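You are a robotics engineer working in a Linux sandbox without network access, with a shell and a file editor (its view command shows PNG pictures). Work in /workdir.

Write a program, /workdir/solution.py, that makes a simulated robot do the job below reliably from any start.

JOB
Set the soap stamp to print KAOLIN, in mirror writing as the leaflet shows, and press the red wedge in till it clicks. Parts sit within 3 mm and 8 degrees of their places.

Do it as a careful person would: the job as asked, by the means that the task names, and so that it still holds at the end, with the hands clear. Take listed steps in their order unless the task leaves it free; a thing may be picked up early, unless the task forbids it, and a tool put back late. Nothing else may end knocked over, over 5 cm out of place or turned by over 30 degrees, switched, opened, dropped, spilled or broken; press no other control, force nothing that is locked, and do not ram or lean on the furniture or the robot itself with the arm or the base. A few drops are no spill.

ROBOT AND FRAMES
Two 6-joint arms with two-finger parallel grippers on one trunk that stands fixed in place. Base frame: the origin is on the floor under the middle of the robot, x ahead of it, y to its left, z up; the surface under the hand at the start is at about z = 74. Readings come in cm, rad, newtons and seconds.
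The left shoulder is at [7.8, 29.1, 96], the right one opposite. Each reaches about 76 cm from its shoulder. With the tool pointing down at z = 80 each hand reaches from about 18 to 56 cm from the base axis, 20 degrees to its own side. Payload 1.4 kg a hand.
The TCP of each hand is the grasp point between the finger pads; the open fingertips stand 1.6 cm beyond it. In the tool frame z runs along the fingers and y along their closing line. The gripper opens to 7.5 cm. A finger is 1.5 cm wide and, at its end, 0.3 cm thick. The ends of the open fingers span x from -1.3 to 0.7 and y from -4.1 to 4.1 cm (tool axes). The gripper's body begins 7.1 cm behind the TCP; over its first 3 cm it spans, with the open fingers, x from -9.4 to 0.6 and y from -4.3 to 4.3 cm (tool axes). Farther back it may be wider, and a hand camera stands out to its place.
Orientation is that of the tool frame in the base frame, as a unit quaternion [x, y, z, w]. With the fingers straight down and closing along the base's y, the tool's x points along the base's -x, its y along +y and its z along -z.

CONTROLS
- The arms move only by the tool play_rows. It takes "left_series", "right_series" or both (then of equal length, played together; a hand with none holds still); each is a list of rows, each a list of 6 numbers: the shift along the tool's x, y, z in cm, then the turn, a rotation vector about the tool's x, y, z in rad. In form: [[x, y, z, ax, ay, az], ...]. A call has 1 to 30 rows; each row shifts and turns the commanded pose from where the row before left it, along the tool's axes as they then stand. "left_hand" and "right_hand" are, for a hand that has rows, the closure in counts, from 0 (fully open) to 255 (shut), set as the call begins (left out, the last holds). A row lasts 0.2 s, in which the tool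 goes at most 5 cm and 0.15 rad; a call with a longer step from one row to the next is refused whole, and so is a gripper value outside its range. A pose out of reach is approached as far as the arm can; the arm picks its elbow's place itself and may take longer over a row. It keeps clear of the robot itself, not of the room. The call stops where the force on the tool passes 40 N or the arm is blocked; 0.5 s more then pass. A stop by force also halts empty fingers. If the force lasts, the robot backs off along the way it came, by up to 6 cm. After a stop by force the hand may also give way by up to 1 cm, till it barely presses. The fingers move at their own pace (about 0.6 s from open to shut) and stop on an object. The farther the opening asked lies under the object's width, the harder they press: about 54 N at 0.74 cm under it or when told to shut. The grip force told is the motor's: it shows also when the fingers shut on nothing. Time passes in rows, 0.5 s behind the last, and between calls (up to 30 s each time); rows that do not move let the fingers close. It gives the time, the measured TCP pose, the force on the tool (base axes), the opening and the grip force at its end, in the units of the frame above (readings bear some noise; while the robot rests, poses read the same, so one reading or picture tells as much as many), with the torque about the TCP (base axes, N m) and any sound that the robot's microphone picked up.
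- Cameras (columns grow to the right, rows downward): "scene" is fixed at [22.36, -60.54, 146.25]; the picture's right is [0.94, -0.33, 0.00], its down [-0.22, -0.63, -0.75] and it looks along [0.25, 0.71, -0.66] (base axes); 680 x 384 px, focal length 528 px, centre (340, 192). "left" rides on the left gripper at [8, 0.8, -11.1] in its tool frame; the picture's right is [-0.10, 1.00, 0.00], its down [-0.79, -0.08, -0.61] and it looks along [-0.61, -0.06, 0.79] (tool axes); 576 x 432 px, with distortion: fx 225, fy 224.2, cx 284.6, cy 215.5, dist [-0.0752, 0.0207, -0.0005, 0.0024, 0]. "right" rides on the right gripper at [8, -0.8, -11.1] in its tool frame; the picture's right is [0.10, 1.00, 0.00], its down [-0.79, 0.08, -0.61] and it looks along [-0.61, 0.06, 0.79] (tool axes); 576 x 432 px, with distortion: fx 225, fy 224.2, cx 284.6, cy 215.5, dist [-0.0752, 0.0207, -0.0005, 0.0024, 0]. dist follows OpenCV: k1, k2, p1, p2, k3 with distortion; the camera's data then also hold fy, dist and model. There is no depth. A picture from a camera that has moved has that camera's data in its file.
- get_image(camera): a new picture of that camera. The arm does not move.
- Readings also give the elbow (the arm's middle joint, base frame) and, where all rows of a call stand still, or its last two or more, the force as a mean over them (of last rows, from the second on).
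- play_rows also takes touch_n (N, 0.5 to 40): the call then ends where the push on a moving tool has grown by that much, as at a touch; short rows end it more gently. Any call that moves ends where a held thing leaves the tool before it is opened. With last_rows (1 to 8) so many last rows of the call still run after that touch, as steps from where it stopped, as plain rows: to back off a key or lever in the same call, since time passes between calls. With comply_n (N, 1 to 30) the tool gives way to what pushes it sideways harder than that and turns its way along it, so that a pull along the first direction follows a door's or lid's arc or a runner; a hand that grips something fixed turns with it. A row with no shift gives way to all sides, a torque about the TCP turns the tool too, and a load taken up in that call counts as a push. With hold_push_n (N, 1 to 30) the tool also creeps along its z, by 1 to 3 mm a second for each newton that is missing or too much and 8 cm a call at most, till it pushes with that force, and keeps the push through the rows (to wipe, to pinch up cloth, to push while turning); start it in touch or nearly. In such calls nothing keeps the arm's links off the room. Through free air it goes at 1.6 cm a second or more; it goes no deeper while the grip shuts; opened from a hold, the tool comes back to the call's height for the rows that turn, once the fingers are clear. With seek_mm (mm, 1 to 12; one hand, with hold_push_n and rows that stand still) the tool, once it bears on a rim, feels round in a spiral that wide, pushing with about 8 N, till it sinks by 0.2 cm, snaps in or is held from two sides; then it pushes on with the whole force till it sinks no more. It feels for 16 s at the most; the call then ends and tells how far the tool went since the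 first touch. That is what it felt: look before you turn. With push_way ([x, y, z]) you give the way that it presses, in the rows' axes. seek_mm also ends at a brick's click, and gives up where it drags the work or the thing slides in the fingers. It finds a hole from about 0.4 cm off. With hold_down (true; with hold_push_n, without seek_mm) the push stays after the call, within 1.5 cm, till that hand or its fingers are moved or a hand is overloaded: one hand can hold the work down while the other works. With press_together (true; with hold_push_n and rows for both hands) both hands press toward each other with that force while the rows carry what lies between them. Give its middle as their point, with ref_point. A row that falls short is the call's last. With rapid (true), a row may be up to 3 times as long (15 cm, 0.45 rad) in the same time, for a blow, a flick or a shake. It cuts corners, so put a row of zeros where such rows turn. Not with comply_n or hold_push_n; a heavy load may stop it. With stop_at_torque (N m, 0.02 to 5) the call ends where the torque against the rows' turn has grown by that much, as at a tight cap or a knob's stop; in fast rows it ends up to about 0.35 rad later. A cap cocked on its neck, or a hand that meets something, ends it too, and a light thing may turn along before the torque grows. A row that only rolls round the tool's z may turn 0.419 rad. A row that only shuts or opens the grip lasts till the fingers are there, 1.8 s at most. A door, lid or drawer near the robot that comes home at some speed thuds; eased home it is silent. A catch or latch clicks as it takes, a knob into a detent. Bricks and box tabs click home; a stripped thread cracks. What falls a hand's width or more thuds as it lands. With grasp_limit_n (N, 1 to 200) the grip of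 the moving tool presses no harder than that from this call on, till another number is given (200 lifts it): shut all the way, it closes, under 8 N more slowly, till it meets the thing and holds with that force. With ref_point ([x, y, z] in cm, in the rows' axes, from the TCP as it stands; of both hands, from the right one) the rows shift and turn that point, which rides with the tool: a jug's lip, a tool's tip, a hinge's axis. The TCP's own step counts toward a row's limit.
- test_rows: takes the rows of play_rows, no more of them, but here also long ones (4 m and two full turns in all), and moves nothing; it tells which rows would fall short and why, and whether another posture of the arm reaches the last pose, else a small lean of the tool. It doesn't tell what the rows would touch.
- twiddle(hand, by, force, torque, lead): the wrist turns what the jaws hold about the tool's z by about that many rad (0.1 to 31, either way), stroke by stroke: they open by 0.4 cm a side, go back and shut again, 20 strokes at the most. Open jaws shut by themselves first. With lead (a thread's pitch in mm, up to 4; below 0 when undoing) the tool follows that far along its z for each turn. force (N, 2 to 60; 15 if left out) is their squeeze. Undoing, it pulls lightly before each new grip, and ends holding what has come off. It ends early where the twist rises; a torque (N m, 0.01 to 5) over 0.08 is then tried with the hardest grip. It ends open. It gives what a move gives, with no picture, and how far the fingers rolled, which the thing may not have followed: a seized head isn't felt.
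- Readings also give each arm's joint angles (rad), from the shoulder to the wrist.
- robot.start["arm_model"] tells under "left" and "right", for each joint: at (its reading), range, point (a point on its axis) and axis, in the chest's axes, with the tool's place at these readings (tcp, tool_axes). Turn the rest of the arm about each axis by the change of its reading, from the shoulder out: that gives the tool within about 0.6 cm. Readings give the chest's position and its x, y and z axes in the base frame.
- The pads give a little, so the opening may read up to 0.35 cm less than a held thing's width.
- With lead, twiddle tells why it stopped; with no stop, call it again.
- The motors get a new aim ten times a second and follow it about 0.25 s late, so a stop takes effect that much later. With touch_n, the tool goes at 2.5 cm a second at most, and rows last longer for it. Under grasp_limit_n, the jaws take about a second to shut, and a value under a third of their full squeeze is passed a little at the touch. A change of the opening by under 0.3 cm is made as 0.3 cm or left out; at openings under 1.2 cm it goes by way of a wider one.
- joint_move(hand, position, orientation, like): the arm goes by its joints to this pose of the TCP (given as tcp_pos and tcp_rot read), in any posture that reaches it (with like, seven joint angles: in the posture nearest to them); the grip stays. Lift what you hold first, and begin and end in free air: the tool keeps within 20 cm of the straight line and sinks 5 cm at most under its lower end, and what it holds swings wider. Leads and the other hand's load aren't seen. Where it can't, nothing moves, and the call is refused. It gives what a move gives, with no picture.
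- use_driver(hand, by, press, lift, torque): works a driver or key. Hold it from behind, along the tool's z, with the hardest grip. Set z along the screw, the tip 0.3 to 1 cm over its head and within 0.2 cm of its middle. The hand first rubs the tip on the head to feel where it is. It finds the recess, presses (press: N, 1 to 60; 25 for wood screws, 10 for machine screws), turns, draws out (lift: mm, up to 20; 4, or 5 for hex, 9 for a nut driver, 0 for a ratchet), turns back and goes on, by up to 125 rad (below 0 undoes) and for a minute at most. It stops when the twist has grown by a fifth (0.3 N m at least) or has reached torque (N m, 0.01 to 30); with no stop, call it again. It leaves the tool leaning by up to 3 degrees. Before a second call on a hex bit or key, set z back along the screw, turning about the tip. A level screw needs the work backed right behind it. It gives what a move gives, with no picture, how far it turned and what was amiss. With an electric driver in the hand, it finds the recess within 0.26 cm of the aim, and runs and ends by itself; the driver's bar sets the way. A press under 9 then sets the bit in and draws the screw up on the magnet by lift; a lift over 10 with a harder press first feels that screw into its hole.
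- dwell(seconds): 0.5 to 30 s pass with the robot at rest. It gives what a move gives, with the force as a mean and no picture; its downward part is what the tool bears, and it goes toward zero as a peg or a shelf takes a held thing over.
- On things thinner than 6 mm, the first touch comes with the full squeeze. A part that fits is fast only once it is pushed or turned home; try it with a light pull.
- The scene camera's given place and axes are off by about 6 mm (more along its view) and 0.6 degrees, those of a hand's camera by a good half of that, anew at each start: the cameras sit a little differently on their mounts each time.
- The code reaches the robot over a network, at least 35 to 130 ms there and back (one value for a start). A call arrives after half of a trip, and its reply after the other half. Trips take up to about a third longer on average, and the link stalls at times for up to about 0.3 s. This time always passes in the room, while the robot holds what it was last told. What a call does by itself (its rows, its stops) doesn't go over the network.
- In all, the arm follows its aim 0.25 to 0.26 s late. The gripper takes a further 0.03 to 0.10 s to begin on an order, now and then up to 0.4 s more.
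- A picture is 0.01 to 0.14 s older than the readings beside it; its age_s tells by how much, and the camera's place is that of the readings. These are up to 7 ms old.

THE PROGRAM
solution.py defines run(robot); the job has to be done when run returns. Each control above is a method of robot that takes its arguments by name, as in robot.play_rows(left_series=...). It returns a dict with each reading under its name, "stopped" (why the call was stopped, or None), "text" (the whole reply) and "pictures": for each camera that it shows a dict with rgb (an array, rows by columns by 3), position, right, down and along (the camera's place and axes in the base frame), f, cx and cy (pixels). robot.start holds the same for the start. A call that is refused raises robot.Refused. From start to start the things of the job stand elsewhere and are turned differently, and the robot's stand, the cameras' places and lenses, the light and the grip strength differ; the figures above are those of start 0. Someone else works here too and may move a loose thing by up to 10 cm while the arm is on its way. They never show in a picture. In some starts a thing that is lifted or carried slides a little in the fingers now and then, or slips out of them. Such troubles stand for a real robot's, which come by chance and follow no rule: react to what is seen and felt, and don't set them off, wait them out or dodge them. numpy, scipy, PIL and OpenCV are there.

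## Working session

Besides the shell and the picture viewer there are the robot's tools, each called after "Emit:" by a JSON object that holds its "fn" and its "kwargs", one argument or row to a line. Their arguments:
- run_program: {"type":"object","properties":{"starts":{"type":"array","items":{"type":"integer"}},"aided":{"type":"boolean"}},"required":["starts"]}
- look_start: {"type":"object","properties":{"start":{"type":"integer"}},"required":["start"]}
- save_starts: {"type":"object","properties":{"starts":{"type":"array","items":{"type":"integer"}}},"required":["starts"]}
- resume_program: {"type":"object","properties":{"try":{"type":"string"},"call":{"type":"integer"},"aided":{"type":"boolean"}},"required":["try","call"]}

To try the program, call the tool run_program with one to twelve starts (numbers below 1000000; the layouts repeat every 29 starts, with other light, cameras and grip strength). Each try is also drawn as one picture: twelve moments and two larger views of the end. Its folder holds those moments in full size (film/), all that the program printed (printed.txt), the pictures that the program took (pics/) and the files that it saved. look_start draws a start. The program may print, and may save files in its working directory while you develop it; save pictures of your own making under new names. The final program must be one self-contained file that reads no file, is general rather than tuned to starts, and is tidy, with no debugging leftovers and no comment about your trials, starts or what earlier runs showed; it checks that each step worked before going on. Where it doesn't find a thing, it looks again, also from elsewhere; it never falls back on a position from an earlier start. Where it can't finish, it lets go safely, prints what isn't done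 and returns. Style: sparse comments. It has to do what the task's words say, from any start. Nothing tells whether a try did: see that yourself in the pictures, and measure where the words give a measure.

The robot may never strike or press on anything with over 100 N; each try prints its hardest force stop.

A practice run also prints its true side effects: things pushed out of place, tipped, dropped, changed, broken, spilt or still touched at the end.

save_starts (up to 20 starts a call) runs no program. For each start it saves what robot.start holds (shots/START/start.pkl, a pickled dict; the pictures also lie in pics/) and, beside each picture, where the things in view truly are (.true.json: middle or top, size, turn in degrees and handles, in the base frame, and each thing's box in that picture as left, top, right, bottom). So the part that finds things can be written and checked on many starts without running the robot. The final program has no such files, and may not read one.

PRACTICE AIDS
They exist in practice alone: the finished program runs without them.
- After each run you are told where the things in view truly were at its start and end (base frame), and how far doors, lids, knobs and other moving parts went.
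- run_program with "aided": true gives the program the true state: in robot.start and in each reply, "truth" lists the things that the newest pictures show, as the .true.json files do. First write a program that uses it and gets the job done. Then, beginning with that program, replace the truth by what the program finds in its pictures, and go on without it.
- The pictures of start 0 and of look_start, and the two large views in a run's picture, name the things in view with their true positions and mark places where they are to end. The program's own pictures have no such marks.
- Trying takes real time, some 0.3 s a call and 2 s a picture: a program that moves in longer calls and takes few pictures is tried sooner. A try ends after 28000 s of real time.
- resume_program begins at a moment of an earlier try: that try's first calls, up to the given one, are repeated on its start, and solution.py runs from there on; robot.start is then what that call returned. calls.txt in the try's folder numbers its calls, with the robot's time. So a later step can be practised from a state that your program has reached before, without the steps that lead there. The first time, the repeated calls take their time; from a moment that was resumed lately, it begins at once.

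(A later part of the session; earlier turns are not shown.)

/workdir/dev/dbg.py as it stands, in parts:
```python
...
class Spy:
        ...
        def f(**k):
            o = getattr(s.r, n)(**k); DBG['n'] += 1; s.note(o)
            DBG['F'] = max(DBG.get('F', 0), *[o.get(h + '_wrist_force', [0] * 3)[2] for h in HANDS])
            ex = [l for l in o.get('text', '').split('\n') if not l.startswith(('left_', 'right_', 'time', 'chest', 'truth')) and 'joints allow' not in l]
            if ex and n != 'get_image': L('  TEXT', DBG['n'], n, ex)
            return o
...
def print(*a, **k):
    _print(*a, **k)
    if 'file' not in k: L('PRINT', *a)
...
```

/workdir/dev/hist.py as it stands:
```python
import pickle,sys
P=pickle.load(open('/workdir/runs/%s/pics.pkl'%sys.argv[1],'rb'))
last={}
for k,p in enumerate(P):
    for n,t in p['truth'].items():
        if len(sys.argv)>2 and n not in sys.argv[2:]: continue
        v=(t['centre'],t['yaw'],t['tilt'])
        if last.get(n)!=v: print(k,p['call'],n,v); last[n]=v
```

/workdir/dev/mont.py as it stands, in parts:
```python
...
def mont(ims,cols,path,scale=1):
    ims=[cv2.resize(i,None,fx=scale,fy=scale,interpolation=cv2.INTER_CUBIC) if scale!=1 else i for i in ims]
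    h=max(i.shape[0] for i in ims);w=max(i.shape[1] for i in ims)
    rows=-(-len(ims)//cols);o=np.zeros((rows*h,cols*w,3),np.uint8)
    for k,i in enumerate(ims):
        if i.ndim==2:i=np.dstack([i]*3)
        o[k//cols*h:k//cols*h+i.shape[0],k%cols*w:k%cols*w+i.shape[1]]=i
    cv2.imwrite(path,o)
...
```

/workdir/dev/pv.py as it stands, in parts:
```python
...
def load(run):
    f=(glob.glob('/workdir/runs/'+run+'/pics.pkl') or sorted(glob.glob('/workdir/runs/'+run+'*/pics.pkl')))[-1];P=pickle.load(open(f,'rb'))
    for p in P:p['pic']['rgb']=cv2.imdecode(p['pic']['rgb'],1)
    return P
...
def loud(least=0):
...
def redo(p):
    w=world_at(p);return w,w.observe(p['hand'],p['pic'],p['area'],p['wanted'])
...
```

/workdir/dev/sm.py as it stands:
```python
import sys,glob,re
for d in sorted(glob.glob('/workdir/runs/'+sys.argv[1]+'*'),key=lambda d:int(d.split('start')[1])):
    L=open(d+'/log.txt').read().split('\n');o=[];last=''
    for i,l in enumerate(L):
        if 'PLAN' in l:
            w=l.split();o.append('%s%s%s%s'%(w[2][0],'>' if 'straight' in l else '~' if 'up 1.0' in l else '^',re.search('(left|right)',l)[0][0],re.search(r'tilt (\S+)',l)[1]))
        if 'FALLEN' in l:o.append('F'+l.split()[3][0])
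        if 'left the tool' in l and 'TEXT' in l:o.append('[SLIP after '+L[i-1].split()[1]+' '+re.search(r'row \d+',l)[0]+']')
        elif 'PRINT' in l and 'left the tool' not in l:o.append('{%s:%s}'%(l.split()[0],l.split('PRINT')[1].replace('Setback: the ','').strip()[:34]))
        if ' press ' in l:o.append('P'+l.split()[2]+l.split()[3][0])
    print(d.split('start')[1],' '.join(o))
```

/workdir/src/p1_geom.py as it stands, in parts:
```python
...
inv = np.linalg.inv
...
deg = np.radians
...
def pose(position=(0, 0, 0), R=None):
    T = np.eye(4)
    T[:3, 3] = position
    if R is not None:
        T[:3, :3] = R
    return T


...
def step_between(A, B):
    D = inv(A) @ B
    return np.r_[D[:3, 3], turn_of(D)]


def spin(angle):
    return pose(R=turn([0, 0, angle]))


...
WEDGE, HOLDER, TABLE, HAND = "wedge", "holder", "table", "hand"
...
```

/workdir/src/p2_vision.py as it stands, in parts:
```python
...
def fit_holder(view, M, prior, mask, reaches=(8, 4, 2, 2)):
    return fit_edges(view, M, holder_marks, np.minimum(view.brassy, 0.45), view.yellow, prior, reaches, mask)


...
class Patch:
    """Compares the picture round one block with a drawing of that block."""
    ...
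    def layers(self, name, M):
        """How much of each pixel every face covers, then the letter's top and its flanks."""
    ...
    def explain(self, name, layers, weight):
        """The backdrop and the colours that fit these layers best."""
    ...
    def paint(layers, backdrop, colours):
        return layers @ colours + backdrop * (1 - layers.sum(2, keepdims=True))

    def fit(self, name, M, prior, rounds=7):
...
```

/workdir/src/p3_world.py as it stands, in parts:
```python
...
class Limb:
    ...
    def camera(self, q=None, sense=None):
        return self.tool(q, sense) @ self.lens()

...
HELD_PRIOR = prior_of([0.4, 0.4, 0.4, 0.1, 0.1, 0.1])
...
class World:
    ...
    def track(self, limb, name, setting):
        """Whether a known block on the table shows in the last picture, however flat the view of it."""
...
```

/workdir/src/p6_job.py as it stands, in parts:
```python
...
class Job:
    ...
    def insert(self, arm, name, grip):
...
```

```bash
cd /workdir; python3 dev/sm.py 036; python3 dev/hist.py 036_start48 wedge N | head -24; grep -v "approach\|seated" runs/036_start48/log.txt | cut -c1-170 | sed -n '14,42p'; awk '/PLAN wedge/{f=1} f' runs/036_start48/log.txt | cut -c1-190 | grep -v approach | head -70
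```

```text
48 N>l10 {113:N has moved} N>l20 {125:N isn't where it was} N>l10 I>l10 L>l20 O>l10 A>l10 K>l10 w~l44 {405:wedge isn't where it was} FT w~l38 {465:wedge isn't where it was} FT w~l44 {522:wedge has slid in the fingers} w>r-0 {554:wedge isn't where it was} FT w>r10 P17T {661:Done: the stamp reads KAOLIN in mi} {667:calls 295 pics 81 time 666.7 cpu 4}
0 0 N ([48.2, 18.1, 75.2], 149.0, 0)
0 0 wedge ([51.9, -9.9, 75.0], -144.0, 0)
14 46 N ([42.1, 14.6, 75.2], 145.0, 0)
21 71 N ([39.9, -2.9, 81.3], 121.0, 0)
22 73 N ([40.1, -2.7, 79.0], 121.0, 1)
23 75 N ([40.2, -2.7, 79.0], 121.0, 1)
24 80 N ([40.6, -3.2, 77.9], 121.0, 0)
31 104 N ([40.6, -3.3, 77.9], 122.0, 0)
36 123 N ([40.6, -3.3, 77.9], 121.0, 0)
53 184 N ([40.6, -3.3, 77.9], 122.0, 0)
67 233 wedge ([43.0, -11.8, 79.7], -129.0, 1)
68 236 wedge ([43.5, -11.9, 80.0], -99.0, 1)
69 245 wedge ([43.6, -11.9, 75.0], -100.0, 0)
76 271 wedge ([36.8, 3.2, 81.3], -59.0, 1)
77 273 wedge ([36.4, 3.6, 79.3], -59.0, 2)
78 280 N ([40.6, -3.3, 77.9], 121.0, 0)
78 280 wedge ([36.4, 3.7, 77.9], -59.0, 0)
80 294 N ([40.6, -3.3, 77.9], 122.0, 0)
80 294 wedge ([36.4, 3.6, 77.8], -59.0, 0)
   69   line [ 0.   0.  -1.6] err [ 0.04 -0.   -0.12] F [0.3, 0.7, 1.1]
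   70   squeeze 5.19 54.0
   74   line [0.  0.  6.5] err [ 0.11  0.07 -0.4 ] F [1.1, -0.9, -5.6]
   86   line [-19.3  -1.5   0. ] err [ 0.09 -0.28 -0.04] F [4.2, -1.4, -5.3]
   90   line [ 0.   0.  -3.5] err [ 0.03 -0.49  0.11] F [0.9, 0.0, -2.9]
   94   line [ 0.  0. -3.] err [-0.69  0.17  0.08] F [-2.0, 3.9, 10.0]
   98   line [0. 0. 5.] err [-0.02 -0.4   0.09] F [0.5, 0.7, -2.4]
   98  inspect [38.28  0.22] (28,)
  105   pic 13 l EIh h:0.02 
  105 PLAN N call 42 straight left tilt 10 merit 7.5 at [47.76 18.03] q [-0.29  0.85  1.48  0.65  0.03  0.29]
  113   pic 14 l ANTh h:0.04 N:0.06! 
  113 PRINT Setback: the N has moved
  113 PLAN N call 46 straight left tilt 20 merit 7.5 at [41.78 14.61] q [-0.4   0.59  1.97  0.25  0.06  0.23]
  121   pic 15 l NO  
  125   pic 16 l   
  125   track N False N:0.07! N:0.07!
  125 PRINT Setback: the N isn't where it was
  128   line [0. 0. 3.] err [0.25 0.01 0.35] F [-0.8, -0.4, -1.9]
  128  inspect [42.18 14.35] (30,)
  136   pic 17 l KLTh h:0.03 K:0.16 T:0.05! T:0.05! 
  136  inspect [47. 16.] (30,)
  144   pic 18 l AEIKLNOTh h:0.05 
  144 PLAN N call 59 straight left tilt 10 merit 7.6 at [41.85 14.6 ] q [-0.41  0.71  1.75  0.53  0.02  0.22]
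  153   pic 19 l NOh h:0.26 
  157   pic 20 l h h:0.27 
  157   track N True 
  160   line [ 0.  0. -2.] err [0.03 0.02 0.13] F [0.3, -1.0, 0.9]
  162   squeeze 1.94 20.5
  164   line [0. 0. 5.] err [0.01 0.08 0.13] F [0.5, -0.1, -2.1]
  397 PLAN wedge call 184 stage [ 40. -12.] up 1.0>1.0 left tilt 44 merit 11.3 at [51.68 -9.41] q [-0.61  1.2   0.94  0.42  0.52  0.69]
  405   pic 54 l h h:0.00 
  405   track wedge False w:0.10! w:0.10!
  405 PRINT Setback: the wedge isn't where it was
  405  inspect [ 51.77 -10.05] (30,)
  412   pic 55 l Ehw h:0.00 
  412  inspect [ 51.74 -10.06] (19, 0, 6.0)
  419   pic 56 l hw h:0.00 
  419  inspect [ 51.77 -10.1 ] (19, 1.7, 6.0)
  433   pic 57 r hw h:0.00 
  433  inspect [ 51.77 -10.1 ] (19, -1.7, 6.0)
  441   pic 58 r w  
  441   FALLEN wedge True [ 51.72 -10.1   75.05] z [0. 0. 1.] x [ 0.78  0.63 -0.  ] TRUE [51.9, -9.9, 75.0] -144.0 0
  441 PLAN wedge call 201 stage [46. -9.] up 1.0>1.0 left tilt 38 merit 11.4 at [51.62 -9.48] q [-0.63  1.28  0.74  0.63  0.44  0.69]
  459   pic 59 l h h:0.00 
  459   track wedge True 
  465   pic 60 l h h:0.00 
  465   track wedge False w:0.07! w:0.07!
  465 PRINT Setback: the wedge isn't where it was
  468   line [0. 0. 3.] err [-0.04  0.04 -0.41] F [-1.1, -0.3, -1.0]
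  468  inspect [ 51.81 -10.06] (30,)
  474   pic 61 l Ehw h:0.03 
  474  inspect [51.78 -9.99] (19, 0, 6.0)
  482   pic 62 l hw h:0.00 
  482  inspect [ 51.82 -10.05] (19, 1.7, 6.0)
  488   pic 63 l hw h:0.00 
  488  inspect [ 51.82 -10.05] (19, -1.7, 6.0)
  496   pic 64 l hw h:0.00 
  496   FALLEN wedge True [51.78 -9.93 75.05] z [0. 0. 1.] x [ 0.81  0.58 -0.  ] TRUE [51.9, -9.9, 75.0] -144.0 0
  496 PLAN wedge call 221 stage [ 43. -12.] up 1.0>1.0 left tilt 44 merit 12.4 at [51.55 -9.32] q [-0.64  1.12  1.13  0.23  0.38  0.46]
  505   pic 65 l h h:0.00 
  505   track wedge True 
  509   pic 66 l h h:0.00 
  509   track wedge True 
  511   line [ 0.  0. -2.] err [ 0.1  -0.12  0.17] F [-3.3, 1.6, 2.6]
  513   squeeze 1.31 22.0
  516   line [0. 0. 5.] err [-0.09  0.07 -0.53] F [-0.8, 1.1, -1.3]
  522   pic 67 l hw w:0.05 h:0.00  grip [-0.08  0.02 -0.87] rel [-16.11   2.51   2.11] [  0.  -0. -71.] TRUE [-16.6    2.32   1.95] yaw -70 tilt 1
  522 PRINT Setback: the wedge has slid in the fingers
  528   pic 68 l hw w:0.06 h:0.00  grip [-0.1   0.07 -0.74] rel [-16.61   2.28   2.42] [  0.   0. -41.] TRUE [-16.95   1.95   2.25] yaw -40 tilt 1
  535   line [ 0.   0.  -1.7] err [ 0.02 -0.07  0.28] F [0.1, -0.5, 2.9]
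  538   line [0. 0. 5.] err [ 0.09 -0.12 -0.12] F [-0.5, -0.1, -0.7]
  538 PLAN wedge call 240 straight right tilt -0 merit 7.5 at [ 43.05 -12.09] q [ 0.54  0.86  1.47  0.8   0.   -0.86]
  554   pic 69 r  w:0.06! w:0.06! w:0.06! 
  554   track wedge False w:0.08! w:0.08!
  554 PRINT Setback: the wedge isn't where it was
  554  inspect [ 43.06 -12.09] (30,)
  563   pic 70 r Ehw h:0.01 
  563  inspect [ 43.41 -12.22] (19, 0, 6.0)
  570   pic 71 r hw h:0.00 
  570  inspect [ 43.41 -12.21] (19, 1.7, 6.0)
  580   pic 72 r hw h:0.00 
  580  inspect [ 43.41 -12.21] (19, -1.7, 6.0)
  594   pic 73 l w  
  594   FALLEN wedge True [ 43.38 -12.09  75.05] z [-0.  0.  1.] x [ 0.13  0.99 -0.  ] TRUE [43.6, -11.9, 75.0] -100.0 0
  594 PLAN wedge call 258 straight right tilt 10 merit 7.6 at [ 43.36 -12.21] q [ 0.48  0.77  1.62  0.64 -0.15 -0.95]
  612   pic 74 r w  
  616   pic 75 r   
  616   track wedge True 
  618   line [ 0.  0. -2.] err [-0.01  0.03  0.02] F [1.5, -1.2, 0.9]
  620   squeeze 1.94 20.6
  623   line [0. 0. 5.] err [-0.    0.02  0.08] F [-0.3, 0.2, -2.4]
  629   pic 76 r hw w:0.09 h:0.05  grip [0.08 0.07 0.47] rel [-0.48 -0.02  3.47] [ 1.  1. -0.] TRUE [-0.55 -0.09  3.55] yaw 0 tilt 1
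  629   seated K True [ 0.02 -0.01] TRUE [ 0.04 -0.07  0.  ] yaw 1 tilt 0
  633   pic 77 r hw w:0.09 h:0.02  grip [0.11 0.07 1.18] rel [0.04 0.06 1.43] [0. 1. 0.] TRUE [-0.    0.05  1.55] yaw 0 tilt 2
  633   seated K False [ 0.01 -0.01] TRUE [ 0.04 -0.07  0.  ] yaw 0 tilt 0
  635   line [-0.   0.  -1.4] err [-0.09  0.03 -0.06] F [-0.5, 0.1, 2.0]
  638   line [0. 0. 5.] err [-0.23  0.01  0.03] F [-0.4, 0.4, -1.0]
  644   pic 78 r h h:0.00 
  647   pic 79 r h h:0.00 
```

```bash
cd /workdir; cat > tmp/t.py <<'E'
import sys; sys.path.insert(0,'dev')
from pv import *
np.set_printoptions(precision=3,suppress=True,linewidth=200)
P=load('036_start48')
loud(8)
for k,n,st in ((13,0,0),(14,0,0),(15,0,0),(16,'N',HAND),(17,0,0),(54,WEDGE,TABLE),(59,WEDGE,TABLE),(60,WEDGE,HAND),(69,WEDGE,TABLE)):
    print(k);w,s=redo(P[k]);l=w.limbs[P[k]['hand']]
    if n:print(w.track(l,n,st))
for key in w.limbs['left'].keys+w.limbs['right'].keys: print(key,w.belief[key])
E
python3 tmp/t.py
```

```text
13
    ['E'] chi 16 [-0.64  -1.492  1.718  0.012 -0.001  0.012] sd [0.257 0.427 0.444 0.025 0.025 0.023]
14
    ['N'] chi 6540 [-2.777 -6.29   0.182  0.004  0.001  0.058] sd [0.164 0.132 0.274 0.021 0.021 0.018]
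15
16
    ['N'] chi 49 [ 0.042 -0.052 -0.165 -0.034 -0.136  0.048] sd [0.202 0.084 0.22  0.022 0.022 0.02 ]
    ['N'] chi 46 [ 0.042 -0.052 -0.165 -0.034 -0.136  0.048] sd [0.25  0.172 0.221 0.022 0.022 0.028]
False
17
    ['T'] chi 28 [ 0.002 -0.061  0.612 -0.11  -0.001 -0.009] sd [0.053 0.05  0.498 0.022 0.024 0.018]
    ['T'] chi 28 [ 0.002 -0.061  0.612 -0.11  -0.001 -0.009] sd [0.053 0.05  0.498 0.022 0.024 0.018]
    ['T'] chi 26 [ 0.002 -0.061  0.612 -0.11  -0.001 -0.009] sd [0.453 0.45  0.5   0.022 0.024 0.063]
54
    ['wedge'] chi 52 [-0.074 -0.031  0.093 -0.065  0.002  0.129] sd [0.185 0.259 0.173 0.022 0.022 0.02 ]
    ['wedge'] chi 29 [-0.074 -0.031  0.093 -0.065  0.002  0.129] sd [0.238 0.3   0.173 0.022 0.022 0.029]
False
59
True
60
    ['wedge'] chi 37 [-0.025 -0.049  0.068 -0.11   0.031  0.073] sd [0.161 0.255 0.119 0.022 0.022 0.023]
    ['wedge'] chi 33 [-0.025 -0.049  0.068 -0.11   0.031  0.073] sd [0.22  0.295 0.12  0.022 0.022 0.03 ]
False
69
    ['wedge'] chi 47 [-0.693  0.405  1.308 -0.127 -0.009 -0.065] sd [3.014 2.987 0.495 0.022 0.03  0.3  ]
    ['wedge'] chi 47 [-0.693  0.405  1.308 -0.127 -0.009 -0.065] sd [3.014 2.987 0.495 0.022 0.03  0.3  ]
    ['wedge'] chi 47 [-0.693  0.405  1.308 -0.127 -0.009 -0.065] sd [3.047 3.02  0.498 0.022 0.031 0.306]
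    ['wedge'] chi 41 [-0.455  0.34   0.929 -0.131 -0.002 -0.069] sd [3.047 3.018 0.509 0.023 0.03  0.306]
    ['wedge'] chi 41 [-0.455  0.34   0.929 -0.131 -0.002 -0.069] sd [3.05  3.022 0.51  0.023 0.03  0.307]
False
('left', 'zero') [ 0.    -0.     0.    -0.022  0.017 -0.027]
('left', 'sag') [ 0.     0.    -0.     0.001  0.003  0.   ]
('left', 'play') [0.003]
('left', 'drift') [-0.     0.    -0.    -0.001  0.001 -0.001]
('left', 'stand') [-0.265  0.212  0.393  0.001 -0.003  0.   ]
('left', 'mount') [ 0.006  0.014 -0.414  0.003  0.003  0.002]
('left', 'range') [-0.016 -0.004]
('right', 'zero') [-0.    -0.     0.004  0.008 -0.002 -0.003]
('right', 'sag') [ 0.     0.    -0.     0.001  0.002  0.   ]
('right', 'play') [0.003]
('right', 'drift') [-0. -0. -0. -0.  0.  0.]
('right', 'stand') [ 0.052 -0.12   0.084 -0.    -0.006 -0.005]
('right', 'mount') [-0.026 -0.183 -0.562  0.001  0.     0.   ]
('right', 'range') [-0.006  0.003]
```

```bash
cd /workdir; cat > tmp/t.py <<'E'
import sys; sys.path.insert(0,'dev')
from pv import *
np.set_printoptions(precision=3,suppress=True,linewidth=200)
P=load('036_start48');G=fit_holder.__globals__
ims=[]
for k,n,st in ((15,'N',TABLE),(16,'N',HAND),(54,WEDGE,TABLE),(60,WEDGE,HAND),(69,WEDGE,TABLE),(74,WEDGE,TABLE)):
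    w,s=redo(P[k]);l=w.limbs[P[k]['hand']];v=w.view
    E=P[k]['exp'].get(n)
    if E is None:E=inv(l.camera())@pose((43.4,-12.1,75.05))@spin(deg(-100))
    for b in (0.45,0.8,1.0,0.57):
        G['BLUR']=b
        pa=Patch(v,n,E,12,v.hidden,st);f=pa.fit(n,E,HELD_PRIOR,10)
        print(k,b,'%.3f %.0f'%(f.cost,f.total),step_between(f.pose,E),f.offset)
    lay=pa.layers(n,f.pose);bd,c,u=pa.explain(n,lay,pa.open);d=pa.paint(lay,bd,c)
    z=lambda a:cv2.resize(np.clip(a[...,::-1]*170,0,255).astype(np.uint8),(230,230),interpolation=0)
    ims.append(np.vstack([z(pa.image),z(d),z(.7+3*(pa.image-d))]))
mont(ims,6,'tmp/a.png',1)
E
python3 tmp/t.py
```

```text
15 0.45 0.077 660 [-0.137  0.003 -0.166 -0.006 -0.021  0.009] [ 0.015 -0.002  0.017 -0.001  0.001  0.   ]
15 0.8 0.059 557 [ 0.102  0.003  0.134  0.009 -0.007 -0.007] [-0.008  0.001 -0.009  0.    -0.     0.   ]
15 1.0 0.075 609 [ 0.241 -0.009  0.306  0.023  0.003 -0.027] [-0.021  0.003 -0.024 -0.002 -0.     0.003]
15 0.57 0.061 573 [-0.021  0.002 -0.02  -0.001 -0.009  0.   ] [ 0.005 -0.002  0.006 -0.001  0.002 -0.   ]
16 0.45 0.087 1196 [-0.054 -0.04  -0.104 -0.029 -0.046  0.023] [ 0.011 -0.     0.013  0.     0.002 -0.001]
16 0.8 0.084 1135 [ 0.106 -0.037  0.072 -0.018 -0.028  0.013] [-0.003  0.    -0.006  0.    -0.001  0.001]
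16 1.0 0.085 1161 [ 0.126 -0.036  0.091 -0.016 -0.03   0.015] [-0.004 -0.    -0.007 -0.    -0.003  0.002]
16 0.57 0.085 1162 [ 0.029 -0.034 -0.005 -0.02  -0.031  0.018] [0.002 0.002 0.003 0.002 0.    0.001]
54 0.45 0.114 489 [-0.164 -0.214 -0.041 -0.061 -0.008  0.124] [ 0.013  0.024  0.01   0.003 -0.002 -0.005]
54 0.8 0.067 284 [ 0.01   0.11   0.177 -0.045 -0.004  0.089] [-0.007 -0.012 -0.008 -0.001  0.     0.001]
54 1.0 0.046 218 [ 0.183  0.379  0.351 -0.022 -0.012  0.053] [-0.004 -0.007 -0.003 -0.001  0.001  0.001]
54 0.57 0.097 411 [-0.135 -0.155  0.013 -0.062 -0.001  0.123] [ 0.015  0.028  0.013  0.003 -0.002 -0.005]
60 0.45 0.082 480 [-0.133 -0.248 -0.028 -0.118  0.032  0.079] [ 0.014  0.026  0.008  0.004 -0.002 -0.005]
60 0.8 0.048 265 [ 0.088  0.127  0.16  -0.063  0.015  0.023] [-0.003 -0.005 -0.003 -0.001  0.     0.001]
60 1.0 0.035 218 [ 0.241  0.334  0.275 -0.037  0.011 -0.014] [-0.014 -0.021 -0.011 -0.002  0.001  0.003]
60 0.57 0.070 401 [-0.085 -0.161  0.017 -0.11   0.031  0.07 ] [ 0.007  0.012  0.003  0.    -0.001 -0.003]
69 0.45 0.134 367 [-0.309  0.261  0.604 -0.207  0.    -0.099] [ 0.024 -0.02  -0.051  0.001  0.003 -0.006]
69 0.8 0.054 179 [-0.322  0.293  0.654 -0.092  0.003 -0.045] [ 0.035 -0.01  -0.072 -0.001  0.005  0.   ]
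69 1.0 0.045 153 [-0.253  0.292  0.524 -0.056  0.002 -0.026] [ 0.022 -0.001 -0.045  0.001  0.003  0.001]
69 0.57 0.082 260 [-0.406  0.325  0.787 -0.165 -0.004 -0.069] [ 0.064 -0.032 -0.124 -0.004  0.007 -0.001]
74 0.45 0.072 238 [-0.346  0.009  0.558 -0.082  0.008 -0.015] [ 0.025 -0.002 -0.037  0.002  0.     0.001]
74 0.8 0.050 150 [-0.214  0.028  0.37  -0.028  0.005  0.027] [ 0.016 -0.001 -0.023  0.001 -0.003 -0.002]
74 1.0 0.046 140 [-0.188  0.04   0.338 -0.013  0.005  0.036] [ 0.014  0.001 -0.021 -0.    -0.    -0.001]
74 0.57 0.063 202 [-0.286  0.008  0.473 -0.076  0.011 -0.004] [ 0.018  0.002 -0.027  0.004  0.     0.003]
```

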